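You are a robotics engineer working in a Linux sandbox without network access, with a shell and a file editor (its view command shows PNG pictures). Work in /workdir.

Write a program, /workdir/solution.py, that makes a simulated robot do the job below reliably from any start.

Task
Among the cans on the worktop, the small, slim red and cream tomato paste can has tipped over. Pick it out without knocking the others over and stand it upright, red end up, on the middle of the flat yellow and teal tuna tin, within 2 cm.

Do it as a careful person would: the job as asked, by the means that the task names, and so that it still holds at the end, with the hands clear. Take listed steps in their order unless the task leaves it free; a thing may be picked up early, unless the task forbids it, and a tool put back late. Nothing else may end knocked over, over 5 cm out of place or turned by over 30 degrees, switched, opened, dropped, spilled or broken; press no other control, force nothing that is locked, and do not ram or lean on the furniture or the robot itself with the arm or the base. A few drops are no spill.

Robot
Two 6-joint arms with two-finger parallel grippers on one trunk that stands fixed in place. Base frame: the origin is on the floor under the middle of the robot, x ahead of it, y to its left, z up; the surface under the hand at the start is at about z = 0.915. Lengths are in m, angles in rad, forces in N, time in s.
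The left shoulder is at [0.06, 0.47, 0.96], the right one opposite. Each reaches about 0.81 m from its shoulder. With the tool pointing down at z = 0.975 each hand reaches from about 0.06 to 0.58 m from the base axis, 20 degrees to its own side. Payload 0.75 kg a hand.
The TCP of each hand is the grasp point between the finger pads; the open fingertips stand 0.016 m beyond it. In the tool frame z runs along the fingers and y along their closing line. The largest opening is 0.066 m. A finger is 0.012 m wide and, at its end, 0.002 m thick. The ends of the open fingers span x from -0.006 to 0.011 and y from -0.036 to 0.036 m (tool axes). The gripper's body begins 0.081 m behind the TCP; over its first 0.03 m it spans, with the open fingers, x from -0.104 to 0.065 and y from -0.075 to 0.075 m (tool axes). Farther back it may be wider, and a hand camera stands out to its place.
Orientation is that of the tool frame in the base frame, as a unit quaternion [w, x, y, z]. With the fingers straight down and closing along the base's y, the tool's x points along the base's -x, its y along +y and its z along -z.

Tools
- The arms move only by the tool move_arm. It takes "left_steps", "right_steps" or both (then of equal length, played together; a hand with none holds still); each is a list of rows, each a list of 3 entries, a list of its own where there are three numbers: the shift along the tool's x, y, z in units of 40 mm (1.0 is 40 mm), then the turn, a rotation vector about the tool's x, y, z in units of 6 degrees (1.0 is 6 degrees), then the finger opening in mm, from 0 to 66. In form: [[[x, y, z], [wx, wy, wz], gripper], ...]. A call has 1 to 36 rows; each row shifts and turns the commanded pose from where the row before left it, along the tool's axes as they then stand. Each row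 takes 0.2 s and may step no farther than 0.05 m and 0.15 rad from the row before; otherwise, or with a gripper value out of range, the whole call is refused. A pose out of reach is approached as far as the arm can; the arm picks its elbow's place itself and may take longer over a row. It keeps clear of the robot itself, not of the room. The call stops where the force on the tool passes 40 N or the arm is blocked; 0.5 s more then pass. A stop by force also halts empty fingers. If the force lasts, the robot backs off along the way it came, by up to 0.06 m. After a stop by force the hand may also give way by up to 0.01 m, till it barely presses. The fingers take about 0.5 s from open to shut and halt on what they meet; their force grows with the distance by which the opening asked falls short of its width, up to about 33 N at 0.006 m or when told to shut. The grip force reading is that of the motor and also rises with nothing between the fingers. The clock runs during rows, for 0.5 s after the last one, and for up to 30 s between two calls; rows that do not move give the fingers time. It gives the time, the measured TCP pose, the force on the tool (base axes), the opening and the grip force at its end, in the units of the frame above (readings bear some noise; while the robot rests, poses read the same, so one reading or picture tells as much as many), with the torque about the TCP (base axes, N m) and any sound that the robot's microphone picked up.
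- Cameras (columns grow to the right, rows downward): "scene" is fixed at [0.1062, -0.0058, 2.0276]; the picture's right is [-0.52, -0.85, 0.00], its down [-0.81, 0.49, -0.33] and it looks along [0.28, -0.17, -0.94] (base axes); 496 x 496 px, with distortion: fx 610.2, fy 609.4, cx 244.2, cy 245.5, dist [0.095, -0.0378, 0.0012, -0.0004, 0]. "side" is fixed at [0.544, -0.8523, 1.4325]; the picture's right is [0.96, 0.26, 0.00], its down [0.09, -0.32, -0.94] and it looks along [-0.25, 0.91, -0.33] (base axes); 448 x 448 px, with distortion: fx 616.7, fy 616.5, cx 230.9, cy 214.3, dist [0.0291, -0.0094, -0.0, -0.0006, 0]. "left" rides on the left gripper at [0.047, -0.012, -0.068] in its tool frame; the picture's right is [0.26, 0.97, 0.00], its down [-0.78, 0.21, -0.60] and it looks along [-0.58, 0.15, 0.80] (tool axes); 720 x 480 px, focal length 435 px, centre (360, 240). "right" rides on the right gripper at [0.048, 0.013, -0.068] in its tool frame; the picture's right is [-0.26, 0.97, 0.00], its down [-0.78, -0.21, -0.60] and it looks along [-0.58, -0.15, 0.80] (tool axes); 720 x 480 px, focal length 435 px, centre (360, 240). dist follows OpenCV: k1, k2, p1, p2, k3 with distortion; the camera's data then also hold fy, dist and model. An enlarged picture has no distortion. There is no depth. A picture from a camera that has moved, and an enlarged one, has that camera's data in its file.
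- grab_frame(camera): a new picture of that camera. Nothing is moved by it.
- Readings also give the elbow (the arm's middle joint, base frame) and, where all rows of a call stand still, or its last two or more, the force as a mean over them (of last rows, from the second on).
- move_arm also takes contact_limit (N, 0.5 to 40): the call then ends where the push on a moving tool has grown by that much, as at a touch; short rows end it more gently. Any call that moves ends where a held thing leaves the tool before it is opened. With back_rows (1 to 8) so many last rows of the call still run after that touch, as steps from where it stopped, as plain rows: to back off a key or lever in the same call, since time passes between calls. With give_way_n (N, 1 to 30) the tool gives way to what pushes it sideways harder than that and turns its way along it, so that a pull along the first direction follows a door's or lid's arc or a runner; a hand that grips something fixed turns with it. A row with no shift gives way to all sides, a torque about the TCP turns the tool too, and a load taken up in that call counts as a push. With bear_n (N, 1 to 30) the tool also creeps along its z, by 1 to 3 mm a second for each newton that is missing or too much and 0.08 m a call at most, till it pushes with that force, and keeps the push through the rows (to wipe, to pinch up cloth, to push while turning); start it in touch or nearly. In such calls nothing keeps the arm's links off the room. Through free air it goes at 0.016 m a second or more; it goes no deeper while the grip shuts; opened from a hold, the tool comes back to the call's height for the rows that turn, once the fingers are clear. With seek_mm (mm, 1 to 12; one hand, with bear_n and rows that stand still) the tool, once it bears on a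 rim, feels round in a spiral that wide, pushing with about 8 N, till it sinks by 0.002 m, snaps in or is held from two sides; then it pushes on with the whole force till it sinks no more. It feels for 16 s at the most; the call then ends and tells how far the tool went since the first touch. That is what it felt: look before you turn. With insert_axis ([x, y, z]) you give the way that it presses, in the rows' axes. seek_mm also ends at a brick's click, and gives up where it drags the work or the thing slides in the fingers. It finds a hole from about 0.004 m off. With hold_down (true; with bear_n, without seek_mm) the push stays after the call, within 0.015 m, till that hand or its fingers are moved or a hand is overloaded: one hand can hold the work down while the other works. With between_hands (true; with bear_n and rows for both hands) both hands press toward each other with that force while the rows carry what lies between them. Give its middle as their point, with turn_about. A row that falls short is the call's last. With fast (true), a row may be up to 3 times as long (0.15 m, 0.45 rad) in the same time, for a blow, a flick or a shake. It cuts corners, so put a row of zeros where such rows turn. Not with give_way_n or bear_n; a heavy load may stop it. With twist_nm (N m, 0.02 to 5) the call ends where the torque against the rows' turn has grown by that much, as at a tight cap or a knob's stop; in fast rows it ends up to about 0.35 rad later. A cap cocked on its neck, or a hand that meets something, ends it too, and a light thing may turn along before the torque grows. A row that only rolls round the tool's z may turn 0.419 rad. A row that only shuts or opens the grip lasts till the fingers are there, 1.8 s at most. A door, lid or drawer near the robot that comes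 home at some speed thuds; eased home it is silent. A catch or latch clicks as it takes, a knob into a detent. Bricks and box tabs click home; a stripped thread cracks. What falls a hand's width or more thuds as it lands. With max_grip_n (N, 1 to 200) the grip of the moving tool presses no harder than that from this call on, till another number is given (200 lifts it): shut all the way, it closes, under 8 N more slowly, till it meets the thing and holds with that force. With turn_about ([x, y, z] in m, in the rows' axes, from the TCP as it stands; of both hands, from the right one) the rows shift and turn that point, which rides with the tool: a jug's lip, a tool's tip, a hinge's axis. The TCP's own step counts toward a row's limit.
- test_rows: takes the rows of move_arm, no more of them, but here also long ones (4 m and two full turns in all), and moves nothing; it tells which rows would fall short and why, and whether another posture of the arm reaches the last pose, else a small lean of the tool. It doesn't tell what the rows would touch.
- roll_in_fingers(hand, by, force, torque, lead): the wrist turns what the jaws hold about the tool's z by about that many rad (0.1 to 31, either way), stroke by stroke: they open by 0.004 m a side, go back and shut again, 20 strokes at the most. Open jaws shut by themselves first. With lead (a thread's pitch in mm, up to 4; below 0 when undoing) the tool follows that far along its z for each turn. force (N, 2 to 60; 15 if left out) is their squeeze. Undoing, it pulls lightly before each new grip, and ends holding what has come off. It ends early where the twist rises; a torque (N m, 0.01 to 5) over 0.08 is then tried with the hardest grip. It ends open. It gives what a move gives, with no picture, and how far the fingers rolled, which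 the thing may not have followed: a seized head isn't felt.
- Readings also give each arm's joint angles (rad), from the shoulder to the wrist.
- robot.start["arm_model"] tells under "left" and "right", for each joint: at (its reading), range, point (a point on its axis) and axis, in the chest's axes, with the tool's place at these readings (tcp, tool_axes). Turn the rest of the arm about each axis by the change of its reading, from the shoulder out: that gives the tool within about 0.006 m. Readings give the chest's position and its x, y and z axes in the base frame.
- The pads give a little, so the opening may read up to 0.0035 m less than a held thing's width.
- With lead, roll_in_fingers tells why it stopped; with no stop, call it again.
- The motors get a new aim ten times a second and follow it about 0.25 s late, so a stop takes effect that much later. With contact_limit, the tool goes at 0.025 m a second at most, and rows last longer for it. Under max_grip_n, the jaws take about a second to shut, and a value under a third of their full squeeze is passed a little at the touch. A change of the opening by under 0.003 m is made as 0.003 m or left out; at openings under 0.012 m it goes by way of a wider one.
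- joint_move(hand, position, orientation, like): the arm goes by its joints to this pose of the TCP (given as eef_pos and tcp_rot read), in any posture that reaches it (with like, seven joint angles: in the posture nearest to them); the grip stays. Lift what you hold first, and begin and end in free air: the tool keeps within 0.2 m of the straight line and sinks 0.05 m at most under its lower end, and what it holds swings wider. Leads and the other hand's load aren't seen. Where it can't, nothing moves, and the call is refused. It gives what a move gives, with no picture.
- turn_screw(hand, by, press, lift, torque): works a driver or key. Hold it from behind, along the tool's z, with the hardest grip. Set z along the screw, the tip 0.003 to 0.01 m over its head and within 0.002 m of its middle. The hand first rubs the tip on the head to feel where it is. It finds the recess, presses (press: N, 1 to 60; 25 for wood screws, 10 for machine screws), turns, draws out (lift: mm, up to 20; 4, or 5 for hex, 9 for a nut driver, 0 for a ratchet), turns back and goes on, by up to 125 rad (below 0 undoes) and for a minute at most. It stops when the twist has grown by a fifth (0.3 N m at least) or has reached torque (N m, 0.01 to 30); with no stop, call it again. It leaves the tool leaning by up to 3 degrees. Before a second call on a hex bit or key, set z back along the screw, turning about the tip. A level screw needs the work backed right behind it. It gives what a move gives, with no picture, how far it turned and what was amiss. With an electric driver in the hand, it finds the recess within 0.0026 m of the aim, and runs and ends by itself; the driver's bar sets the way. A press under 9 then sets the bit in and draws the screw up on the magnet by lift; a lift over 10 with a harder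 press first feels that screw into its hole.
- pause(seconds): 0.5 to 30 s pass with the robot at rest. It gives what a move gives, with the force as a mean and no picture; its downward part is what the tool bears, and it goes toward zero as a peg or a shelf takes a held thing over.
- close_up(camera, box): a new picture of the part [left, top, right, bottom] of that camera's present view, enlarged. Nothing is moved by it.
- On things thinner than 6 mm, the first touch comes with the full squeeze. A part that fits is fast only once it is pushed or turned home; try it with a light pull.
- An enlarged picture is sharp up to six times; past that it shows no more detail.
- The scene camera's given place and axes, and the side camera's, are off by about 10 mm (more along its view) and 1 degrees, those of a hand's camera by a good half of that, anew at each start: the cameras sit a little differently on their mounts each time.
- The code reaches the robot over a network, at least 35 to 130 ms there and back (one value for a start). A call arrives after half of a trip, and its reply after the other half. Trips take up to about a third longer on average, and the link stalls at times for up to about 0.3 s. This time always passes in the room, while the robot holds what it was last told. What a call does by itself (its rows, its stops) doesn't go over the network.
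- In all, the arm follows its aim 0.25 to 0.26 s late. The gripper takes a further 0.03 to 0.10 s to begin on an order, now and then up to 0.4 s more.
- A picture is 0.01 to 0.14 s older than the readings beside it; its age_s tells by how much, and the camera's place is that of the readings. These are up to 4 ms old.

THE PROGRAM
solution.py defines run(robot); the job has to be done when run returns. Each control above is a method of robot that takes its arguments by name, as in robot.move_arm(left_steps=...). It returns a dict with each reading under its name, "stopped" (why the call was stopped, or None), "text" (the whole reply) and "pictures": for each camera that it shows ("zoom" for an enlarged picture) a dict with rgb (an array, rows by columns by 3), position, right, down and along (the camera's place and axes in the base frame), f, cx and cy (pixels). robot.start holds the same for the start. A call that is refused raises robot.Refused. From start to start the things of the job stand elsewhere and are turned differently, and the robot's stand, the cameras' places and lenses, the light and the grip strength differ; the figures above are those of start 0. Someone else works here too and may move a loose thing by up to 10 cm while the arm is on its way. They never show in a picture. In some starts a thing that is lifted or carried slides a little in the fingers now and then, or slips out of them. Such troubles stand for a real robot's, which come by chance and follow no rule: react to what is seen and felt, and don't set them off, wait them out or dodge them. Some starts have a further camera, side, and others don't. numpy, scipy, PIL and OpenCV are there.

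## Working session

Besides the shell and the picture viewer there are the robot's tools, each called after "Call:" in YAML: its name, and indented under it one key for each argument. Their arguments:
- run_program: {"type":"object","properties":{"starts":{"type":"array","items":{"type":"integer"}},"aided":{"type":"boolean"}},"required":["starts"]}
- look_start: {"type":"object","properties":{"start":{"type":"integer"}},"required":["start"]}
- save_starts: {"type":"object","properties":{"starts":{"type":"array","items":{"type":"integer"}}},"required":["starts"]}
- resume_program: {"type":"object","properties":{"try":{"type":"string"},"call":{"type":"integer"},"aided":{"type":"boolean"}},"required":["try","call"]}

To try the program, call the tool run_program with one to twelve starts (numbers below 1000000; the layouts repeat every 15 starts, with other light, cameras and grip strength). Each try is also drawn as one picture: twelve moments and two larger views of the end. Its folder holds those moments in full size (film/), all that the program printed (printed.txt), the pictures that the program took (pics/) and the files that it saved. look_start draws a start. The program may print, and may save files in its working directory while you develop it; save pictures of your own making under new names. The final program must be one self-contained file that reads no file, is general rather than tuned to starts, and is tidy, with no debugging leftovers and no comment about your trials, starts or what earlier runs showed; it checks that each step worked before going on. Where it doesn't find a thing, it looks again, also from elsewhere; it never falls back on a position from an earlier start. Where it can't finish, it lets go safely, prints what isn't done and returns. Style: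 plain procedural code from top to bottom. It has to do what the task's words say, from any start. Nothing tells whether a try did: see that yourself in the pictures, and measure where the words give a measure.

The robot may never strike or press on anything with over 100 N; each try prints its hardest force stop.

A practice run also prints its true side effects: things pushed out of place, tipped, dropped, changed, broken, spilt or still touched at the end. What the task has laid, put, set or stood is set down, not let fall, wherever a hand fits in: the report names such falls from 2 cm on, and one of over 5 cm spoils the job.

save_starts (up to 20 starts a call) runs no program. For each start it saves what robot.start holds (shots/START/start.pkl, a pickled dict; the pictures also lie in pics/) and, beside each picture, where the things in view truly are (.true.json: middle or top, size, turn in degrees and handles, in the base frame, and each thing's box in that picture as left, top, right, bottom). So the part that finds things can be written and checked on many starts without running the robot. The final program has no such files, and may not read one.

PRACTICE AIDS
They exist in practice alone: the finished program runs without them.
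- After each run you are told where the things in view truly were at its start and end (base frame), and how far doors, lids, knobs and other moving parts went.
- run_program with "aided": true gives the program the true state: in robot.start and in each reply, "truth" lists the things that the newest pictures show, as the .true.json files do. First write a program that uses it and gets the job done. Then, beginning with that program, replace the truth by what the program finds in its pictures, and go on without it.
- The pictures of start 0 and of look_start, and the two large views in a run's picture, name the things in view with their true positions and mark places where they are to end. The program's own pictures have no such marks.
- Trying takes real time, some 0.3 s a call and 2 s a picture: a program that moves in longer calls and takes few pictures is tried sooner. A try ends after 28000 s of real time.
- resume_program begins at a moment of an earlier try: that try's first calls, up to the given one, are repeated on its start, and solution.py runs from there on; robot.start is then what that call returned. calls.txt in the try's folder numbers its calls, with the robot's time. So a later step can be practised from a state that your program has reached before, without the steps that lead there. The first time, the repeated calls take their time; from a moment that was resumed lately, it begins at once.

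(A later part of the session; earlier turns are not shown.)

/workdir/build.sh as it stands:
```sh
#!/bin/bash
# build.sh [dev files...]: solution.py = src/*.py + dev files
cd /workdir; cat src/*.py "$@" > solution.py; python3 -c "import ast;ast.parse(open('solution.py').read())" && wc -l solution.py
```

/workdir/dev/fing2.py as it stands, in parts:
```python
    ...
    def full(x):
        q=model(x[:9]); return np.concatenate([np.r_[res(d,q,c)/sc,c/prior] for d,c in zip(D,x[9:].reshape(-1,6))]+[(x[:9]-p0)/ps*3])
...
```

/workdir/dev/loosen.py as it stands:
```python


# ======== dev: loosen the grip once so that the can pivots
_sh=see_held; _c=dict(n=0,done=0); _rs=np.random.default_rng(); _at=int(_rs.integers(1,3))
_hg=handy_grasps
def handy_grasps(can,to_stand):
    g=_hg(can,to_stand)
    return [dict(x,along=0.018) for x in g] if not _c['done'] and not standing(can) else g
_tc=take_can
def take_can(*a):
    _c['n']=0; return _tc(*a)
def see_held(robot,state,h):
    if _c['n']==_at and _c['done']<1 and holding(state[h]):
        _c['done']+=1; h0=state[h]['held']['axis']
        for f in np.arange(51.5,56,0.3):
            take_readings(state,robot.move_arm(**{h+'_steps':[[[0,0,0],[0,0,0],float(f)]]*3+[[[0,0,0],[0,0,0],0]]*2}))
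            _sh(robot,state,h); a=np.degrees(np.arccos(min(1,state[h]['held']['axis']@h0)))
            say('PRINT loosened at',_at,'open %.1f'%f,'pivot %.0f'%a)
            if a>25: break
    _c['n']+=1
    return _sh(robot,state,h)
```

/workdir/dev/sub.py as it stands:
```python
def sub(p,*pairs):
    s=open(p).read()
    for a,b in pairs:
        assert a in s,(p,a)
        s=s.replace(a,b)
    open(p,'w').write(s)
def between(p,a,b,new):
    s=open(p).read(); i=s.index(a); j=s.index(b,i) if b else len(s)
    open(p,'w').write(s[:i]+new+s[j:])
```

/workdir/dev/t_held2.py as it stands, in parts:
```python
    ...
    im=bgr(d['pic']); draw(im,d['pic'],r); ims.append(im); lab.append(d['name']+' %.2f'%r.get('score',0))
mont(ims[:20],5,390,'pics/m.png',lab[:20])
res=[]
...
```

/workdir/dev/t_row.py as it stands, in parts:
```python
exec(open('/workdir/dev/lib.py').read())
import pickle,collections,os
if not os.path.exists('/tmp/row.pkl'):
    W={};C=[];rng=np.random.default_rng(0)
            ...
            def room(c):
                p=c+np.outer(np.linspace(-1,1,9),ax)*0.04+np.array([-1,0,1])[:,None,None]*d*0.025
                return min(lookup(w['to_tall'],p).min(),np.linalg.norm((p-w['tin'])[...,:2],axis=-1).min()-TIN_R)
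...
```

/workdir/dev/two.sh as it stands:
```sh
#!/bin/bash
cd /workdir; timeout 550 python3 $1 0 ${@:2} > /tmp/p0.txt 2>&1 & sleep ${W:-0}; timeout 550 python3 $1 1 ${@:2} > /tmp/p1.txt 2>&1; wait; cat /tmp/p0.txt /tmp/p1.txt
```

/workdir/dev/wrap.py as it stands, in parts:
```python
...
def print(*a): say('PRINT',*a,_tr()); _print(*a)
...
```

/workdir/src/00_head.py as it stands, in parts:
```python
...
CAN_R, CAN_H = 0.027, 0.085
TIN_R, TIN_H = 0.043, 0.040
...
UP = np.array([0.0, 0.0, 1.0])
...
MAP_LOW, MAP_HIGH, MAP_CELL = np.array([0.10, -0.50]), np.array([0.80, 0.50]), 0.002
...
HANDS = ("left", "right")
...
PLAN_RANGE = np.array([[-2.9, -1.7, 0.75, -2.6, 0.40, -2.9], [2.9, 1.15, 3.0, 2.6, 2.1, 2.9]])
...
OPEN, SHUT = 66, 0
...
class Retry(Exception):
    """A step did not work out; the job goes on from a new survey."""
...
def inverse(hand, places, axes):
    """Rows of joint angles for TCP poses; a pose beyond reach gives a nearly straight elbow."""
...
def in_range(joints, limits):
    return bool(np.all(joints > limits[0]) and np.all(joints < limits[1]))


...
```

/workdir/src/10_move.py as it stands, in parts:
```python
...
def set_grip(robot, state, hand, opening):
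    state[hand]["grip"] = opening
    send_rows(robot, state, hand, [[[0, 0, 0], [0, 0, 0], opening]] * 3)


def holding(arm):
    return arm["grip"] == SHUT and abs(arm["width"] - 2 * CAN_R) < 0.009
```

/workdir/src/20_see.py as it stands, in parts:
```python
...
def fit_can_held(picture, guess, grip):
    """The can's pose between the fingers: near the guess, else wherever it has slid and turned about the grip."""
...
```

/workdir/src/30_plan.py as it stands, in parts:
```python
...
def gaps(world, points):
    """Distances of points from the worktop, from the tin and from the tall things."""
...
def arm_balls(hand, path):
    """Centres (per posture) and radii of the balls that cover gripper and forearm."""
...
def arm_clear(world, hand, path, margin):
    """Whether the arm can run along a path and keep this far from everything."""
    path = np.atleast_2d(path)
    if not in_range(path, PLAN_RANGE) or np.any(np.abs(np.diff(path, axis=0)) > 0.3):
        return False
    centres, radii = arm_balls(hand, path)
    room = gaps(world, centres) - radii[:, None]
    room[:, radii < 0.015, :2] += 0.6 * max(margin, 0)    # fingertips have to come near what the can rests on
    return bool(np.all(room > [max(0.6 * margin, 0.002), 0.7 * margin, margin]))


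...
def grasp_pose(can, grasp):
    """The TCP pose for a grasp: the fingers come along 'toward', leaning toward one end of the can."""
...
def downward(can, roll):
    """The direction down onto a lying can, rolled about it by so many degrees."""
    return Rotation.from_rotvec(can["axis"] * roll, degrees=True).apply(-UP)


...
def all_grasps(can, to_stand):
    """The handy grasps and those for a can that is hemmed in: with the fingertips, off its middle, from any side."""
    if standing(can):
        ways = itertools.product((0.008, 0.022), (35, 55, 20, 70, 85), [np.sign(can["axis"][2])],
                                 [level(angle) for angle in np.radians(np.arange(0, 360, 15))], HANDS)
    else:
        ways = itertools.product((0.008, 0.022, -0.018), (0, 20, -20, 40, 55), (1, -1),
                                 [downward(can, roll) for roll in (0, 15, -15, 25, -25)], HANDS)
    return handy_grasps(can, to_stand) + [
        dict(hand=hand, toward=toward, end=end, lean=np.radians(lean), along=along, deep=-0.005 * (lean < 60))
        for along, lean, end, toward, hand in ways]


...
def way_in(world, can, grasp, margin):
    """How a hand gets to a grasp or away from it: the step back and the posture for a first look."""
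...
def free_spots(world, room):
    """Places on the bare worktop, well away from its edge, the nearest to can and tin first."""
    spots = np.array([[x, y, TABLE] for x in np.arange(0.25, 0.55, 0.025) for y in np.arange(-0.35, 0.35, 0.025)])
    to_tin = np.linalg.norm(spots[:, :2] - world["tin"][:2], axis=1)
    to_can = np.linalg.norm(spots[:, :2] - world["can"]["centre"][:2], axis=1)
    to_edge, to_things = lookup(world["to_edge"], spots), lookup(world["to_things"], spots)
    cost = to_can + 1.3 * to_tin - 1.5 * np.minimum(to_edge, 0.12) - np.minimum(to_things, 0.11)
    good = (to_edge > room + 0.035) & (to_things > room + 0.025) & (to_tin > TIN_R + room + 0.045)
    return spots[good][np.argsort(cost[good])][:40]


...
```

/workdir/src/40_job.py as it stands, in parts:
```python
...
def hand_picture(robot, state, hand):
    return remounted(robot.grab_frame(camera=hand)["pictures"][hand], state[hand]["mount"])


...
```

```bash
cd /workdir && cp -r src src_bak4 && cat dev/lib.py && python3 - <<'E'
exec(open('dev/sub.py').read())
sub('src/30_plan.py',
 ("""    room[:, radii < 0.015, :2] += 0.6 * max(margin, 0)    # fingertips have to come near what the can rests on
    return bool(np.all(room > [max(0.6 * margin, 0.002), 0.7 * margin, margin]))
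""","""    needed = np.tile([max(0.6 * margin, 0.002), 0.7 * margin, margin], (len(radii), 1))
    needed[radii < 0.015, :2] = 0.0, 0.1 * margin    # fingertips have to come near what the can rests on
    return bool(np.all(room > needed))
"""))
E
./build.sh; dev/two.sh dev/t_row.py
```

```text
import sys,time,glob; sys.path.insert(0,'/workdir/dev')
for f in sorted(glob.glob('/workdir/src/*.py')): exec(compile(open(f).read(),f,'exec'))
from data import *; from mont import mont
np.set_printoptions(precision=4,suppress=True,linewidth=200)
def tpose(t):
    ax=level(np.radians(t['yaw']-90)) if 45<t['tilt']<135 else UP*np.sign(90-t['tilt'])
    return dict(centre=np.array(t['centre']),axis=ax)
def draw(im,pic,pose,R=CAN_R,H=CAN_H,col=(0,255,0),band=True):
    run=np.linspace(-1,1,40); c=pose['centre'][None]; a=pose['axis'][None]
    rise=(pic['position']-pose['centre'])@pose['axis']/(H/2)
    cv=[(R,H/2,run),(R,-H/2,run),(R,run*H/2,1),(R,run*H/2,-1)]+([(R,h,run) for h in RED_BAND] if band else [])
    if abs(rise)>1: cv+=[(R,np.sign(rise)*H/2,run+2)]+[(R*b,np.sign(rise)*H/2,2*run+1) for b in LID_BEADS]
    for q in cv:
        uv=skin(pic,c,a,*[np.array(x,float) for x in np.broadcast_arrays(*q)])[0]
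        cv2.polylines(im,[np.round(np.clip(uv,-5000,5000)*16).astype(np.int32)],False,col,1,cv2.LINE_AA,4)
    return im
def bgr(pic): return pic['rgb'][:,:,::-1].copy()
1174 solution.py
2 015_start10 NONE 0.4s [0.5   0.055 0.942] -82
10 015_start13 NONE 0.4s [0.471 0.184 0.942] -55
14 015_start14 NONE 0.5s [0.471 0.107 0.942] 89
22 015_start7 NONE 0.4s [0.455 0.068 0.942] -93
26 015_start8 NONE 0.7s [0.454 0.03  0.942] -60
30 021_start20 NONE 1.0s [0.443 0.167 0.942] 104
32 021_start20 NONE 0.8s [0.469 0.197 0.942] -64
36 021_start38 NONE 0.4s [0.449 0.    0.942] 119
56 023_start13 NONE 0.4s [0.474 0.034 0.942] -58
60 023_start8 NONE 0.5s [0.457 0.059 0.942] 73
Counter({'NONE': 10, 0.012: 6, -0.003: 6, 0.025: 4, 0.002: 4, 0.007: 2})
3 015_start11 NONE 0.4s [0.466 0.04  0.942] -86
9 015_start13 NONE 0.4s [0.461 0.086 0.942] 100
11 015_start13 NONE 0.4s [0.458 0.094 0.942] 102
13 015_start14 NONE 0.4s [0.471 0.061 0.942] -74
37 021_start38 NONE 0.5s [0.44  0.071 0.942] 85
43 021_start6 NONE 0.5s [0.449 0.148 0.942] -94
45 022_start1 NONE 0.4s [0.464 0.078 0.942] 117
47 022_start1 NONE 0.5s [0.45  0.146 0.942] -86
51 022_start9 NONE 0.4s [0.495 0.015 0.942] 96
53 022_start9 NONE 0.5s [0.497 0.    0.942] -95
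Counter({'NONE': 10, 0.012: 6, 0.002: 6, -0.003: 5, 0.025: 2, 0.007: 2})
```

```bash
cd /workdir && cat > dev/v_row.py <<'E'
exec(open('/workdir/dev/lib.py').read())
import pickle
W,C=pickle.load(open('/tmp/row.pkl','rb'))
ims=[]
for i in [int(x) for x in sys.argv[1].split(',')]:
    n,can=C[i]; w=W[n]
    im=np.full(w['to_tall'].shape+(3,),200,np.uint8)
    im[w['to_edge']<0]=(120,120,120); im[w['to_things']<0]=(160,200,160); im[w['to_tall']<0]=(40,40,40)
    def px(p): return tuple(int(v) for v in ((p[:2]-MAP_LOW)/MAP_CELL)[::-1])
    cv2.circle(im,px(w['tin']),int(TIN_R/MAP_CELL),(0,200,200),2)
    a=can['axis']; d=np.cross(UP,a)
    cv2.polylines(im,[np.array([px(can['centre']+s*a*CAN_H/2+t*d*CAN_R) for s,t in ((1,1),(1,-1),(-1,-1),(-1,1))])],True,(0,0,255),1)
    im=im[50:300,120:420][::-1,::-1].copy(); cv2.putText(im,str(i),(5,15),0,0.5,(255,0,0)); ims.append(im)
while len(ims)%4: ims.append(ims[0]*0)
cv2.imwrite('pics/m.png',np.vstack([np.hstack(ims[i:i+4]) for i in range(0,len(ims),4)]))
E
python3 dev/v_row.py 2,10,14,22,26,30,32,36,56,60,3,9,11,13,37,43
```

```text
(no output)
```

View /workdir/pics/m.png

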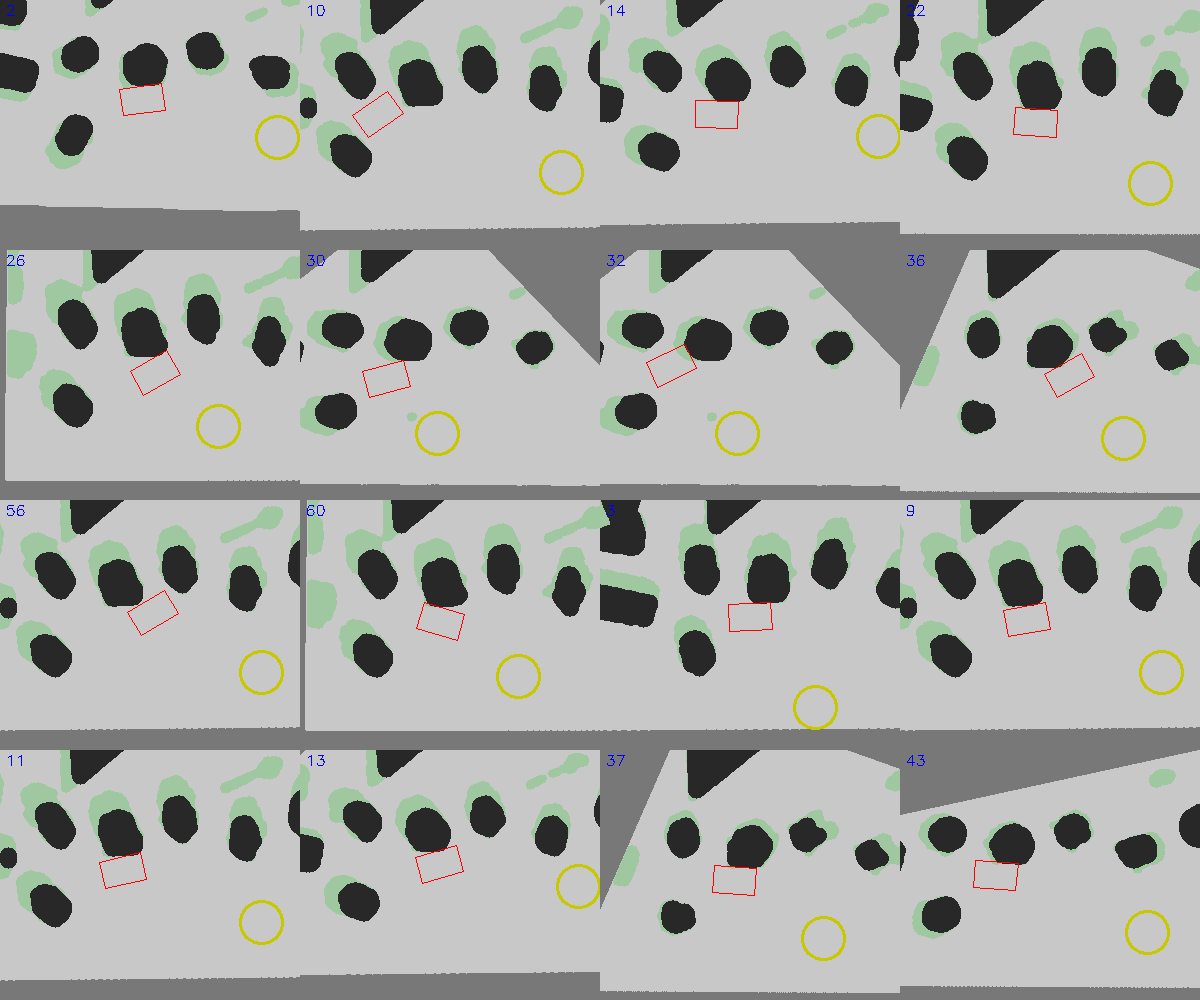

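```bash
cd /workdir && cat > dev/t_row2.py <<'E'
exec(open('/workdir/dev/lib.py').read())
import pickle,collections
W,C=pickle.load(open('/tmp/row.pkl','rb'))
for i in [2,10,14,22,26,30,32,36,56,60,3,9,11,13,37,43,45,47,51,53][int(sys.argv[1])::2]:
    n,can=C[i]; w=dict(W[n],can=can,failed=[]); out=[]
    for along,lean,end,roll,hand,deep in itertools.product((0.008,0.022,0.03,-0.018),(0,20,-20,40,55,-40),(1,-1),(0,15,-15,25,-25,30,-30),HANDS,(-0.005,-0.007)):
        g=dict(hand=hand,toward=downward(can,roll),end=end,lean=np.radians(lean),along=along,deep=deep)
        q=inverse(hand,*grasp_pose(can,g))
        if not in_range(q,PLAN_RANGE): continue
        c,r=arm_balls(hand,q); room=(gaps(w,c)-r[:,None])[0]
        if room[:,0].min()<0: continue
        out.append((room[:,2].min(),int(room[:,2].argmin()),along,lean,end,roll,hand,deep,bool(way_in(w,can,g,-0.003))))
    out.sort(reverse=True)
    print(i,[('%.4f'%o[0],)+o[1:] for o in out[:2]],sum(o[-1] for o in out),sum(o[-1] for o in out if o[2]!=0.03))
E
dev/two.sh dev/t_row2.py
```

```text
2 [('-0.0050', 0, -0.018, 0, 1, 30, 'left', -0.007, False), ('-0.0050', 0, -0.018, -20, 1, 30, 'left', -0.007, False)] 0 0
14 [('-0.0019', 15, 0.03, -20, 1, -30, 'left', -0.007, True), ('-0.0019', 4, -0.018, 0, -1, -25, 'left', -0.005, False)] 1 0
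26 [('0.0131', 12, 0.03, 0, -1, 30, 'right', -0.007, True), ('0.0090', 12, 0.022, 0, -1, 30, 'right', -0.007, True)] 16 14
32 [('0.0017', 21, 0.008, 0, 1, 30, 'left', -0.007, True), ('0.0004', 21, 0.03, -20, 1, 30, 'left', -0.007, False)] 7 7
56 [('0.0086', 14, -0.018, 0, -1, 30, 'right', -0.007, True), ('0.0061', 22, 0.022, 0, 1, 30, 'right', -0.007, True)] 7 4
3 [('0.0021', 15, 0.03, -20, -1, 30, 'right', -0.007, True), ('0.0004', 15, 0.03, 0, -1, 15, 'left', -0.007, True)] 5 2
11 [('-0.0019', 14, 0.03, -20, 1, -30, 'left', -0.007, True), ('-0.0030', 0, -0.018, 0, -1, -30, 'left', -0.007, True)] 2 1
37 [('-0.0030', 2, -0.018, 0, -1, -30, 'left', -0.007, False), ('-0.0044', 14, 0.03, -20, 1, -30, 'left', -0.007, False)] 0 0
45 [('-0.0010', 3, 0.03, -20, -1, -30, 'left', -0.007, True), ('-0.0021', 2, 0.022, -20, -1, -30, 'left', -0.007, True)] 3 2
51 [('0.0017', 9, -0.018, 0, -1, -30, 'left', -0.007, False), ('0.0016', 14, 0.03, -20, 1, -30, 'right', -0.007, True)] 2 1
10 [('-0.0024', 21, 0.03, -20, 1, 25, 'left', -0.007, False), ('-0.0037', 10, 0.03, 0, 1, 30, 'left', -0.007, False)] 0 0
22 [('-0.0080', 14, 0.03, -20, -1, 30, 'left', -0.007, False), ('-0.0083', 10, 0.03, 0, -1, 25, 'left', -0.007, False)] 0 0
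30 [('0.0078', 2, 0.008, 0, -1, -30, 'left', -0.007, True), ('0.0049', 6, -0.018, 20, -1, -30, 'left', -0.007, True)] 20 14
36 [('0.0002', 0, 0.03, 0, -1, -30, 'right', -0.007, True), ('-0.0021', 2, 0.03, 0, -1, -25, 'right', -0.007, True)] 4 1
60 [('0.0032', 0, 0.03, 0, -1, -30, 'left', -0.007, True), ('0.0011', 1, 0.03, 0, -1, -25, 'left', -0.007, True)] 19 9
9 [('-0.0054', 14, 0.03, -20, 1, -30, 'left', -0.007, False), ('-0.0067', 13, 0.022, -20, 1, -30, 'left', -0.007, False)] 0 0
13 [('-0.0050', 12, 0.03, 0, -1, 25, 'left', -0.007, False), ('-0.0060', 14, 0.03, 0, -1, 25, 'left', -0.005, False)] 0 0
43 [('-0.0001', 15, 0.03, -20, -1, 30, 'left', -0.007, True), ('-0.0020', 15, 0.022, -20, -1, 30, 'left', -0.007, True)] 2 1
47 [('-0.0029', 14, 0.03, -20, -1, 30, 'left', -0.007, True), ('-0.0030', 1, -0.018, 0, 1, 30, 'left', -0.007, True)] 2 1
53 [('-0.0070', 1, 0.03, -20, 1, 30, 'left', -0.007, False), ('-0.0090', 0, 0.03, 20, 1, 30, 'right', -0.007, False)] 0 0
```

```bash
cd /workdir && python3 - <<'E'
exec(open('dev/sub.py').read())
sub('src/30_plan.py',
 ("for roll in (0, 15, -15, 25, -25)], HANDS)","for roll in (0, 15, -15, 23, -23, 30, -30)], HANDS)"),
 ("deep=-0.005 * (lean < 60))","deep=-0.0065 * (lean < 60))"),
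 ("ways = itertools.product((0.008, 0.022, -0.018), (0, 20, -20, 40, 55), (1, -1),","ways = itertools.product((0.008, 0.022, -0.018, 0.03), (0, 20, -20, 40, 55), (1, -1),"),
)
E
./build.sh; dev/two.sh dev/t_row.py; cat dev/t_rand.py
```

```text
1174 solution.py
2 015_start10 NONE 0.7s [0.5   0.055 0.942] -82
10 015_start13 NONE 0.7s [0.471 0.184 0.942] -55
22 015_start7 NONE 0.8s [0.455 0.068 0.942] -93
32 021_start20 NONE 1.0s [0.469 0.197 0.942] -64
Counter({0.012: 8, -0.003: 6, 0.007: 5, 0.002: 5, 'NONE': 4, 0.025: 4})
9 015_start13 NONE 0.8s [0.461 0.086 0.942] 100
13 015_start14 NONE 0.7s [0.471 0.061 0.942] -74
37 021_start38 NONE 0.8s [0.44  0.071 0.942] 85
53 022_start9 NONE 0.7s [0.497 0.    0.942] -95
Counter({0.002: 8, 0.012: 6, -0.003: 6, 0.007: 5, 'NONE': 4, 0.025: 2})
exec(open('/workdir/dev/lib.py').read())
import pickle,collections
W,C=pickle.load(open('/tmp/rand.pkl','rb')); part=int(sys.argv[1]); res=collections.Counter()
for i,(n,can) in list(enumerate(C))[part::2]:
    w=dict(W[n],can=can,failed=[])
    if len(sys.argv)>2 and any(way_in(w,can,g,0.007) for g in handy_grasps(can,True)+handy_grasps(can,False)): continue
    t=time.process_time()
    try: m=choose_move(w); r='tin' if m['goal']['on_tin'] else 'stand' if standing(m['goal']) else 'lay'
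    except Retry: r='NONE'
    t=time.process_time()-t; st=standing(can); res[('up' if st else 'lie',r)]+=1
    if r=='NONE' or t>10: print(i,n,r,'%.1fs'%t,can['centre'].round(3),'up' if st else int(np.degrees(np.arctan2(*can['axis'][1::-1]))),flush=True)
print(res)
```

```bash
cd /workdir && python3 - <<'E'
exec(open('dev/sub.py').read())
between('src/40_job.py','def see_held','def take_can','''def see_held(robot, state, hand):
    """Bring the can's pose in the fingers up to date, and tell how far it has slid there."""
    arm = state[hand]
    if holding(arm):
        place, axes, held = arm["place"], arm["axes"], arm["held"]
        guess = dict(centre=place + axes @ held["centre"], axis=axes @ held["axis"], pinch=axes[:, 1])
        can = fit_can_held(hand_picture(robot, state, hand), guess, place)
        slid = np.linalg.norm(can["centre"] - guess["centre"])
        if slid > 0.012:    # it may just have left the fingers, so read their opening anew
            set_grip(robot, state, hand, SHUT)
        if holding(arm):
            arm["held"] = dict(centre=(can["centre"] - place) @ axes, axis=can["axis"] @ axes)
            return slid
    raise Retry("the can is not in the fingers")


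''')
E
./build.sh dev/wrap.py dev/loosen.py; cat dev/wrap.py; cat dev/brief.sh
```

```text
1253 solution.py


# ======== dev logging
import pickle as _pk, time as _tm
np.set_printoptions(precision=4,suppress=True,linewidth=200)
_MV=[]; _LOG=[]; _OUT=[]; _T={}; _now=[0.0]
def say(*a): _OUT.append('%6.1f '%_now[0]+' '.join(str(x) for x in a))
class _Proxy:
    def __init__(s,r): s.r=r; s.start=r.start; s.Refused=r.Refused; _T.update({t['name']:t for t in r.start.get('truth',[])})
    def __getattr__(s,n):
        def call(**k):
            r=getattr(s.r,n)(**k)
            if 'time' in r: _now[0]=r['time']
            if n=='move_arm':
                h='left' if 'left_steps' in k else 'right'; _MV.append((np.array(r[h+'_eef_pos']),np.array(r[h+'_contact_force']),np.array(r[h+'_joint angles']),len(k[h+'_steps'])))
            _T.update({t['name']:t for t in r.get('truth',None) or []})
            if r.get('stopped'): say('STOP',r['stopped'])
            for p in (r.get('pictures') or {}).values(): _LOG.append(dict(tag=k.get('camera'),pic=p,truth={n:_T.get(n) for n in('tomato paste can','tuna can')},fits=[],t=_now[0]))
            return r
        return call
def _tr():
    c=_T.get('tomato paste can'); return '' if not c else f"TRUE {c['centre']} tilt {c['tilt']} tin {_T['tuna can']['centre']}"
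def _spy(name,show):
    f=globals()[name]
    def g(*a,**k):
        t0=_tm.process_time(); r=f(*a,**k); show(r,_tm.process_time()-t0,*a,**k); return r
    globals()[name]=g
def _fit(kind):
    def show(r,dt,pic,guess,*a,**k):
        if r is None:
            _LOG[-1]['fits'].append(dict(kind=kind,pose=None,guess=guess,args=a,cam={n:v for n,v in pic.items() if n!='rgb'})); return say(f"#{len(_LOG)-1}",kind,'NONE')
        _LOG[-1]['fits'].append(dict(kind=kind,pose=r,guess=guess,args=a,cam={n:v for n,v in pic.items() if n!='rgb'}))
        say(f"#{len(_LOG)-1}",kind,'%.2f'%r['score'],r['centre'],r['axis'].round(2),'d',((r['centre']-guess['centre'])*1000).round().astype(int))
    return show
for _n,_k in (('fit_can','can'),('fit_tin','tin'),('fit_can_near','near')): _spy(_n,_fit(_k))
_spy('fit_can_held',_fit('inhand'))
def _move(m,dt,world):
    P=forward(m['hand'],m['across'])[0]; ang=lambda v: int(round(np.degrees(np.arctan2(v[1],v[0])))) if abs(v[2])<0.5 else 'v%.0f'%np.degrees(np.arccos(-v[2]))
    say(f"MOVE {m['hand']} al {m['grasp']['along']} dp {m['grasp']['deep']} end {m['grasp']['end']} lean {np.degrees(m['grasp']['lean']):.0f} from {ang(m['grasp']['toward'])} to {ang(forward(m['hand'],m['across'][-1])[1][0][:,2]*[1,1,0]+1e-9)} goal {m['goal']['centre']} lift {P[1]-P[0]} {dt:.1f}s")
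_spy('choose_move',_move)
def _sv(w,dt,*a): say('SURVEY',w['can']['centre'],w['can']['axis'].round(2),'tin',w['tin'],'off',off_centre(w),_tr()); _LOG[-1]['world']={k:(v.astype(np.float16) if k.startswith('to_') else v) for k,v in w.items()}
_spy('survey',_sv)
_spy('see_held',lambda r,dt,robot,state,h: say('held slid %.0f'%(r*1000),(state[h]['held']['centre']*1000).round(),'%.0f'%np.degrees(np.arctan2(-state[h]['held']['axis'][2],-state[h]['held']['axis'][0])),'w',state[h]['width']))
_z=[0]
_lt=lower_to_touch
def lower_to_touch(robot,state,h,depth):
    p=state[h]['place']; n=len(_MV); s=state[h]['sense'].copy(); r=_lt(robot,state,h,depth)
    say('lower',r,((state[h]['place']-p)*1000).round(1),'z',[int(round((m[0][2]-p[2])*1000)) for m in _MV[n-3:]],'fz',[int(round(m[1][2])) for m in _MV[n-1:]],'sense',s.astype(int),state[h]['sense'].astype(int)); return r
_print=print
def print(*a): say('PRINT',*a,_tr()); _print(*a)
_run=run
def run(robot):
    try: _run(_Proxy(robot))
    finally: _pk.dump(_LOG,open('log.pkl','wb')); open('out.txt','w').write('\n'.join(_OUT)+'\n')
#!/bin/bash
for d in /workdir/runs/$1_start*; do echo "== $(basename $d)"; grep -E "SURVEY|MOVE|STOP|PRINT|NONE|lower|slid ([5-9]|[0-9][0-9]) " $d/out.txt | cut -c1-${2:-190}; done
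```

Call:
run_program:
  starts: [40,41,42,43,44,45]
  aided: true

```text
start 40: the program ran to its end; ended at 151 s after 121 calls; force stops 0; side effects: none; picture: runs/024_start40/film.png
truly, at the start (base frame, m): tomato paste can middle [0.48, 0.056, 0.942], turned -90.0 degrees; tuna can middle [0.428, -0.203, 0.935], turned -82.0 degrees; buckle middle [0.425, 0.505, 0.92], turned -60.0 degrees; brass key middle [0.392, 0.604, 0.916], turned to -0.0 degrees (shut -70.0, open 70.0); steel key middle [0.428, 0.582, 0.916], turned to -0.0 degrees (shut -70.0, open 70.0); gum pack flap middle [0.411, 0.697, 0.939], turned to -0.0 degrees (shut 0.0, open 150.0); cherry fizz can middle [0.43, 0.2, 0.976], turned -90.0 degrees; gum pack middle [0.411, 0.715, 0.932], turned -98.0 degrees; phone middle [0.55, 0.37, 0.92], turned -12.0 degrees; dark coffee pod middle [0.589, -0.458, 0.939], turned -73.0 degrees; mild coffee pod middle [0.588, -0.514, 0.939], turned -102.0 degrees; decaf coffee pod middle [0.586, -0.57, 0.939], turned -96.0 degrees; coffee pod tray middle [0.59, -0.52, 0.926], turned -90.0 degrees; white mug middle [0.601, -0.336, 0.961], turned -120.0 degrees; memory stick middle [0.507, 0.72, 0.919], turned -125.0 degrees; lanyard middle [0.571, 0.676, 0.92]
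truly, at the end (base frame, m): tomato paste can middle [0.429, -0.206, 0.997], turned -105.0 degrees; tuna can middle [0.428, -0.203, 0.935], turned -81.0 degrees; buckle middle [0.425, 0.505, 0.92], turned -60.0 degrees; brass key middle [0.392, 0.604, 0.916], turned to -0.0 degrees (shut -70.0, open 70.0); steel key middle [0.428, 0.582, 0.916], turned to -0.0 degrees (shut -70.0, open 70.0); gum pack flap middle [0.411, 0.697, 0.939], turned to -0.0 degrees (shut 0.0, open 150.0); cherry fizz can middle [0.43, 0.2, 0.976], turned -90.0 degrees; gum pack middle [0.411, 0.715, 0.932], turned -98.0 degrees; dark coffee pod middle [0.589, -0.458, 0.939], turned -73.0 degrees; mild coffee pod middle [0.588, -0.514, 0.939], turned -102.0 degrees; phone middle [0.55, 0.37, 0.92], turned -12.0 degrees; decaf coffee pod middle [0.586, -0.57, 0.939], turned -96.0 degrees; coffee pod tray middle [0.59, -0.52, 0.926], turned -90.0 degrees; white mug middle [0.601, -0.336, 0.961], turned -120.0 degrees; memory stick middle [0.507, 0.72, 0.919], turned -125.0 degrees; lanyard middle [0.571, 0.676, 0.92]
truly, parts that move: brass key turns from -70 (shut) to 70 (open) degrees: -0 at the start, -0 to -0 on the way, -0 at the end; steel key turns from -70 (shut) to 70 (open) degrees: -0 at the start, -0 to -0 on the way, -0 at the end; gum pack flap turns from 0 (shut) to 150 (open) degrees: -0 at the start, -0 to -0 on the way, -0 at the end; coffee maker lid turns from 0 (shut) to 85 (open) degrees: -0 at the start, -0 to -0 on the way, -0 at the end; coffee maker brew button slides from 0 (shut) to 2 (open) mm: -0 at the start, -0 to -0 on the way, -0 at the end
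Starting over: the can is not in the fingers.
Starting over: the can is not where it was.
Done: the can stands on the tin, red end up, 5 mm off its middle.

start 41: the program ran to its end; ended at 113 s after 100 calls; force stops 0; side effects: none; picture: runs/024_start41/film.png
truly, at the start (base frame, m): tomato paste can middle [0.43, 0.006, 0.942], turned -90.0 degrees; tuna can middle [0.277, -0.079, 0.935], turned -107.0 degrees; buckle middle [0.375, 0.455, 0.92], turned -60.0 degrees; brass key middle [0.342, 0.554, 0.916], turned to -0.0 degrees (shut -70.0, open 70.0); steel key middle [0.378, 0.532, 0.916], turned to -0.0 degrees (shut -70.0, open 70.0); house keys middle [0.37, 0.56, 0.916], turned -100.0 degrees; gum pack flap middle [0.361, 0.647, 0.939], turned to -0.0 degrees (shut 0.0, open 150.0); gum pack middle [0.361, 0.665, 0.932], turned -98.0 degrees; dark coffee pod middle [0.539, -0.508, 0.939], turned -73.0 degrees; mild coffee pod middle [0.538, -0.564, 0.939], turned -102.0 degrees; white mug middle [0.551, -0.386, 0.961], turned -120.0 degrees; phone middle [0.5, 0.32, 0.92], turned -12.0 degrees; coffee pod tray middle [0.54, -0.57, 0.926], turned -90.0 degrees; memory stick middle [0.457, 0.67, 0.919], turned -125.0 degrees; decaf coffee pod middle [0.536, -0.62, 0.939], turned -96.0 degrees; ginger soda can middle [0.51, -0.24, 0.976], turned -90.0 degrees
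truly, at the end (base frame, m): tomato paste can middle [0.273, -0.079, 0.997], turned -132.0 degrees; tuna can middle [0.277, -0.079, 0.935], turned -107.0 degrees; buckle middle [0.375, 0.455, 0.92], turned -60.0 degrees; brass key middle [0.342, 0.554, 0.916], turned to -0.0 degrees (shut -70.0, open 70.0); steel key middle [0.378, 0.532, 0.916], turned to -0.0 degrees (shut -70.0, open 70.0); house keys middle [0.37, 0.56, 0.916], turned -100.0 degrees; gum pack flap middle [0.361, 0.647, 0.939], turned to -0.0 degrees (shut 0.0, open 150.0); gum pack middle [0.361, 0.665, 0.932], turned -98.0 degrees; dark coffee pod middle [0.539, -0.508, 0.939], turned -73.0 degrees; mild coffee pod middle [0.538, -0.564, 0.939], turned -102.0 degrees; white mug middle [0.551, -0.386, 0.961], turned -120.0 degrees; phone middle [0.5, 0.32, 0.92], turned -12.0 degrees; coffee pod tray middle [0.54, -0.57, 0.926], turned -90.0 degrees; decaf coffee pod middle [0.536, -0.62, 0.939], turned -96.0 degrees; memory stick middle [0.457, 0.67, 0.919], turned -125.0 degrees; ginger soda can middle [0.51, -0.24, 0.976], turned -90.0 degrees
truly, parts that move: brass key turns from -70 (shut) to 70 (open) degrees: -0 at the start, -0 to -0 on the way, -0 at the end; steel key turns from -70 (shut) to 70 (open) degrees: -0 at the start, -0 to -0 on the way, -0 at the end; gum pack flap turns from 0 (shut) to 150 (open) degrees: -0 at the start, -0 to -0 on the way, -0 at the end
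Done: the can stands on the tin, red end up, 4 mm off its middle.

start 42: the program ran to its end; ended at 212 s after 167 calls; force stops 0; side effects: none; picture: runs/024_start42/film.png
truly, at the start (base frame, m): tomato paste can middle [0.48, 0.106, 0.942], turned -90.0 degrees; tuna can middle [0.436, -0.161, 0.935], turned -139.0 degrees; buckle middle [0.425, 0.555, 0.92], turned -60.0 degrees; cherry fizz can middle [0.43, 0.25, 0.976], turned -90.0 degrees; brass key middle [0.392, 0.654, 0.916], turned to -0.0 degrees (shut -70.0, open 70.0); steel key middle [0.428, 0.632, 0.916], turned to -0.0 degrees (shut -70.0, open 70.0); house keys middle [0.42, 0.66, 0.916], turned -100.0 degrees; phone middle [0.55, 0.42, 0.92], turned -12.0 degrees; mild coffee pod middle [0.588, -0.464, 0.939], turned -102.0 degrees; decaf coffee pod middle [0.586, -0.52, 0.939], turned -96.0 degrees; coffee maker brew button middle [0.659, -0.434, 1.111], slid to -0.0 (shut 0.0, open 0.002); dark coffee pod middle [0.589, -0.408, 0.939], turned -73.0 degrees; gum pack flap middle [0.411, 0.747, 0.939], turned to -0.0 degrees (shut 0.0, open 150.0); coffee pod tray middle [0.59, -0.47, 0.926], turned -90.0 degrees; gum pack middle [0.411, 0.765, 0.932], turned -98.0 degrees; iced tea can middle [0.59, 0.24, 0.976], turned -90.0 degrees
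truly, at the end (base frame, m): tomato paste can middle [0.434, -0.153, 0.997], turned -80.0 degrees; tuna can middle [0.436, -0.161, 0.935], turned -139.0 degrees; buckle middle [0.425, 0.555, 0.92], turned -60.0 degrees; cherry fizz can middle [0.43, 0.25, 0.976], turned -90.0 degrees; phone middle [0.55, 0.42, 0.92], turned -12.0 degrees; mild coffee pod middle [0.588, -0.464, 0.939], turned -102.0 degrees; decaf coffee pod middle [0.586, -0.52, 0.939], turned -96.0 degrees; coffee maker brew button middle [0.659, -0.434, 1.111], slid to -0.0 (shut 0.0, open 0.002); dark coffee pod middle [0.589, -0.408, 0.939], turned -73.0 degrees; coffee pod tray middle [0.59, -0.47, 0.926], turned -90.0 degrees; blue mug middle [0.589, -0.663, 0.961], turned 110.0 degrees; white mug middle [0.601, -0.286, 0.961], turned -120.0 degrees; iced tea can middle [0.59, 0.24, 0.976], turned -90.0 degrees; coffee maker lid middle [0.729, -0.39, 1.141], turned to -0.0 degrees (shut 0.0, open 85.0); memory stick middle [0.507, 0.77, 0.919], turned -125.0 degrees; lanyard middle [0.571, 0.726, 0.92]
truly, parts that move: brass key turns from -70 (shut) to 70 (open) degrees: -0 at the start, -0 to -0 on the way, -0 at the end; steel key turns from -70 (shut) to 70 (open) degrees: -0 at the start, -0 to -0 on the way, -0 at the end; coffee maker brew button slides from 0 (shut) to 2 (open) mm: -0 at the start, -0 to -0 on the way, -0 at the end; gum pack flap turns from 0 (shut) to 150 (open) degrees: -0 at the start, -0 to -0 on the way, -0 at the end; bar top drawer slides from 0 (shut) to 210 (open) mm: 0 at the start, 0 to 0 on the way, 0 at the end; coffee maker lid turns from 0 (shut) to 85 (open) degrees: -0 at the start, -0 to -0 on the way, -0 at the end; bar middle drawer slides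 from 0 (shut) to 210 (open) mm: 0 at the start, 0 to 0 on the way, 0 at the end
Starting over: the can is not in the fingers.
Done: the can stands on the tin, red end up, 8 mm off its middle.

start 43: the program ran to its end; ended at 583 s after 529 calls; force stops 0; side effects: none; picture: runs/024_start43/film.png
truly, at the start (base frame, m): tomato paste can middle [0.43, 0.106, 0.942], turned -90.0 degrees; tuna can middle [0.345, -0.169, 0.935], turned -150.0 degrees; buckle middle [0.375, 0.555, 0.92], turned -60.0 degrees; cherry fizz can middle [0.38, 0.25, 0.976], turned -90.0 degrees; steel key middle [0.378, 0.632, 0.916], turned to -0.0 degrees (shut -70.0, open 70.0); brass key middle [0.342, 0.654, 0.916], turned to -0.0 degrees (shut -70.0, open 70.0); coffee maker brew button middle [0.609, -0.434, 1.111], slid to -0.0 (shut 0.0, open 0.002); phone middle [0.5, 0.42, 0.92], turned -12.0 degrees; house keys middle [0.37, 0.66, 0.916], turned -100.0 degrees; mild coffee pod middle [0.538, -0.464, 0.939], turned -102.0 degrees; decaf coffee pod middle [0.536, -0.52, 0.939], turned -96.0 degrees; dark coffee pod middle [0.539, -0.408, 0.939], turned -73.0 degrees; coffee pod tray middle [0.54, -0.47, 0.926], turned -90.0 degrees; gum pack flap middle [0.361, 0.747, 0.939], turned to -0.0 degrees (shut 0.0, open 150.0); blue mug middle [0.539, -0.663, 0.961], turned 110.0 degrees; iced tea can middle [0.54, 0.24, 0.976], turned -90.0 degrees
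truly, at the end (base frame, m): tomato paste can middle [0.353, -0.005, 0.942], turned 86.0 degrees; tuna can middle [0.345, -0.169, 0.935], turned -150.0 degrees; buckle middle [0.375, 0.555, 0.92], turned -60.0 degrees; steel key middle [0.378, 0.632, 0.916], turned to -0.0 degrees (shut -70.0, open 70.0); cherry fizz can middle [0.38, 0.25, 0.976], turned -90.0 degrees; brass key middle [0.342, 0.654, 0.916], turned to -0.0 degrees (shut -70.0, open 70.0); phone middle [0.5, 0.42, 0.92], turned -12.0 degrees; coffee maker brew button middle [0.609, -0.434, 1.111], slid to -0.0 (shut 0.0, open 0.002); mild coffee pod middle [0.538, -0.464, 0.939], turned -102.0 degrees; decaf coffee pod middle [0.536, -0.52, 0.939], turned -96.0 degrees; dark coffee pod middle [0.539, -0.408, 0.939], turned -73.0 degrees; coffee pod tray middle [0.54, -0.47, 0.926], turned -90.0 degrees; gum pack flap middle [0.361, 0.747, 0.939], turned to -0.0 degrees (shut 0.0, open 150.0); blue mug middle [0.539, -0.663, 0.961], turned 110.0 degrees; gum pack middle [0.361, 0.765, 0.932], turned -98.0 degrees; iced tea can middle [0.54, 0.24, 0.976], turned -90.0 degrees
truly, parts that move: steel key turns from -70 (shut) to 70 (open) degrees: -0 at the start, -0 to -0 on the way, -0 at the end; brass key turns from -70 (shut) to 70 (open) degrees: -0 at the start, -0 to -0 on the way, -0 at the end; coffee maker brew button slides from 0 (shut) to 2 (open) mm: -0 at the start, -0 to -0 on the way, -0 at the end; gum pack flap turns from 0 (shut) to 150 (open) degrees: -0 at the start, -0 to -0 on the way, -0 at the end; coffee maker lid turns from 0 (shut) to 85 (open) degrees: -0 at the start, -0 to -0 on the way, -0 at the end; bar top drawer slides from 0 (shut) to 210 (open) mm: 0 at the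 start, 0 to 0 on the way, 0 at the end
Starting over: the can is not in the fingers.
Starting over: the right arm was stopped: stopped in row 3 (right hand): the held thing left the tool; the commanded pose is now the measured one.
Starting over: the right arm was stopped: stopped in row 6 (right hand): the held thing left the tool; the commanded pose is now the measured one.
Starting over: the can is not where it was.
Starting over: the can is not where it was.
Starting over: the can is not where it was.
Starting over: the can is not where it was.
Starting over: the can is not where it was.
Starting over: the can is not where it was.
Starting over: the can is not where it was.
Starting over: the can is not where it was.
Starting over: the can is not where it was.
Starting over: the can is not where it was.
Not done: the can does not stand red end up on the middle of the tin.

start 44: the program ran to its end; ended at 192 s after 167 calls; force stops 0; side effects: none; picture: runs/024_start44/film.png
truly, at the start (base frame, m): tomato paste can middle [0.43, 0.056, 0.942], turned -90.0 degrees; tuna can middle [0.408, -0.243, 0.935], turned 64.0 degrees; buckle middle [0.375, 0.505, 0.92], turned -60.0 degrees; steel key middle [0.378, 0.582, 0.916], turned to -0.0 degrees (shut -70.0, open 70.0); brass key middle [0.342, 0.604, 0.916], turned to -0.0 degrees (shut -70.0, open 70.0); house keys middle [0.37, 0.61, 0.916], turned -100.0 degrees; gum pack flap middle [0.361, 0.697, 0.939], turned to -0.0 degrees (shut 0.0, open 150.0); dark coffee pod middle [0.539, -0.458, 0.939], turned -73.0 degrees; mild coffee pod middle [0.538, -0.514, 0.939], turned -102.0 degrees; phone middle [0.5, 0.37, 0.92], turned -12.0 degrees; cherry fizz can middle [0.38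, 0.2, 0.976], turned -90.0 degrees; decaf coffee pod middle [0.536, -0.57, 0.939], turned -96.0 degrees; coffee pod tray middle [0.54, -0.52, 0.926], turned -90.0 degrees; gum pack middle [0.361, 0.715, 0.932], turned -98.0 degrees; white mug middle [0.551, -0.336, 0.961], turned -120.0 degrees; coffee maker lid middle [0.679, -0.44, 1.141], turned to -0.0 degrees (shut 0.0, open 85.0)
truly, at the end (base frame, m): tomato paste can middle [0.408, -0.24, 0.997], turned -108.0 degrees; tuna can middle [0.408, -0.243, 0.935], turned 64.0 degrees; dark coffee pod middle [0.539, -0.458, 0.939], turned -73.0 degrees; mild coffee pod middle [0.538, -0.514, 0.939], turned -102.0 degrees; phone middle [0.5, 0.37, 0.92], turned -12.0 degrees; decaf coffee pod middle [0.536, -0.57, 0.939], turned -96.0 degrees; coffee pod tray middle [0.54, -0.52, 0.926], turned -90.0 degrees; cherry fizz can middle [0.38, 0.2, 0.976], turned -90.0 degrees; gum pack middle [0.361, 0.715, 0.932], turned -98.0 degrees; white mug middle [0.551, -0.336, 0.961], turned -120.0 degrees; coffee maker lid middle [0.679, -0.44, 1.141], turned to -0.0 degrees (shut 0.0, open 85.0); lanyard middle [0.521, 0.676, 0.92]; ginger soda can middle [0.51, -0.19, 0.976], turned -90.0 degrees; blue mug middle [0.539, -0.713, 0.961], turned 110.0 degrees; iced tea can middle [0.54, 0.19, 0.976], turned -90.0 degrees; color swatch case middle [0.628, 0.365, 0.918], turned -98.0 degrees
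truly, parts that move: steel key turns from -70 (shut) to 70 (open) degrees: -0 at the start, -0 to -0 on the way, -0 at the end; brass key turns from -70 (shut) to 70 (open) degrees: -0 at the start, -0 to -0 on the way, -0 at the end; gum pack flap turns from 0 (shut) to 150 (open) degrees: -0 at the start, -0 to -0 on the way, -0 at the end; coffee maker lid turns from 0 (shut) to 85 (open) degrees: -0 at the start, -0 to -0 on the way, -0 at the end; wallet flap turns from 0 (shut) to 170 (open) degrees: -0 at the start, -0 to -0 on the way, -0 at the end
Starting over: the can is not in the fingers.
Done: the can stands on the tin, red end up, 2 mm off its middle.

start 45: the program ran to its end; ended at 280 s after 265 calls; force stops 0; side effects: none; picture: runs/024_start45/film.png
truly, at the start (base frame, m): tomato paste can middle [0.48, 0.006, 0.942], turned -90.0 degrees; tuna can middle [0.464, -0.099, 0.935], turned 79.0 degrees; buckle middle [0.425, 0.455, 0.92], turned -60.0 degrees; brass key middle [0.392, 0.554, 0.916], turned to -0.0 degrees (shut -70.0, open 70.0); steel key middle [0.428, 0.532, 0.916], turned to -0.0 degrees (shut -70.0, open 70.0); house keys middle [0.42, 0.56, 0.916], turned -100.0 degrees; gum pack flap middle [0.411, 0.647, 0.939], turned to -0.0 degrees (shut 0.0, open 150.0); gum pack middle [0.411, 0.665, 0.932], turned -98.0 degrees; dark coffee pod middle [0.589, -0.508, 0.939], turned -73.0 degrees; mild coffee pod middle [0.588, -0.564, 0.939], turned -102.0 degrees; phone middle [0.55, 0.32, 0.92], turned -12.0 degrees; white mug middle [0.601, -0.386, 0.961], turned -120.0 degrees; cherry fizz can middle [0.43, 0.15, 0.976], turned -90.0 degrees; coffee pod tray middle [0.59, -0.57, 0.926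], turned -90.0 degrees; decaf coffee pod middle [0.586, -0.62, 0.939], turned -96.0 degrees; ginger soda can middle [0.56, -0.24, 0.976], turned -90.0 degrees
truly, at the end (base frame, m): tomato paste can middle [0.469, -0.098, 0.997], turned -45.0 degrees; tuna can middle [0.464, -0.099, 0.935], turned 79.0 degrees; buckle middle [0.425, 0.455, 0.92], turned -60.0 degrees; steel key middle [0.428, 0.532, 0.916], turned to -0.0 degrees (shut -70.0, open 70.0); dark coffee pod middle [0.589, -0.508, 0.939], turned -73.0 degrees; mild coffee pod middle [0.588, -0.564, 0.939], turned -102.0 degrees; memory stick middle [0.507, 0.67, 0.919], turned -125.0 degrees; phone middle [0.55, 0.32, 0.92], turned -12.0 degrees; white mug middle [0.601, -0.386, 0.961], turned -120.0 degrees; coffee pod tray middle [0.59, -0.57, 0.926], turned -90.0 degrees; decaf coffee pod middle [0.586, -0.62, 0.939], turned -96.0 degrees; cherry fizz can middle [0.43, 0.15, 0.976], turned -90.0 degrees; ginger soda can middle [0.56, -0.24, 0.976], turned -90.0 degrees; lanyard middle [0.571, 0.626, 0.92]; coffee maker lid middle [0.729, -0.49, 1.141], turned to -0.0 degrees (shut 0.0, open 85.0)
truly, parts that move: brass key turns from -70 (shut) to 70 (open) degrees: -0 at the start, -0 to -0 on the way, -0 at the end; steel key turns from -70 (shut) to 70 (open) degrees: -0 at the start, -0 to -0 on the way, -0 at the end; gum pack flap turns from 0 (shut) to 150 (open) degrees: -0 at the start, -0 to -0 on the way, -0 at the end; bar top drawer slides from 0 (shut) to 210 (open) mm: 0 at the start, 0 to 0 on the way, 0 at the end; coffee maker lid turns from 0 (shut) to 85 (open) degrees: -0 at the start, -0 to -0 on the way, -0 at the end; bar middle drawer slides from 0 (shut) to 210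 (open) mm: 0 at the start, 0 to 0 on the way, 0 at the end; wallet flap turns from 0 (shut) to 170 (open) degrees: -0 at the start, -0 to -0 on the way, -0 at the end; coffee maker brew button slides from 0 (shut) to 2 (open) mm: -0 at the start, -0 to -0 on the way, -0 at the end
Starting over: the can is not in the fingers.
Starting over: the can has slid in the fingers.
Done: the can stands on the tin, red end up, 7 mm off its middle.
```

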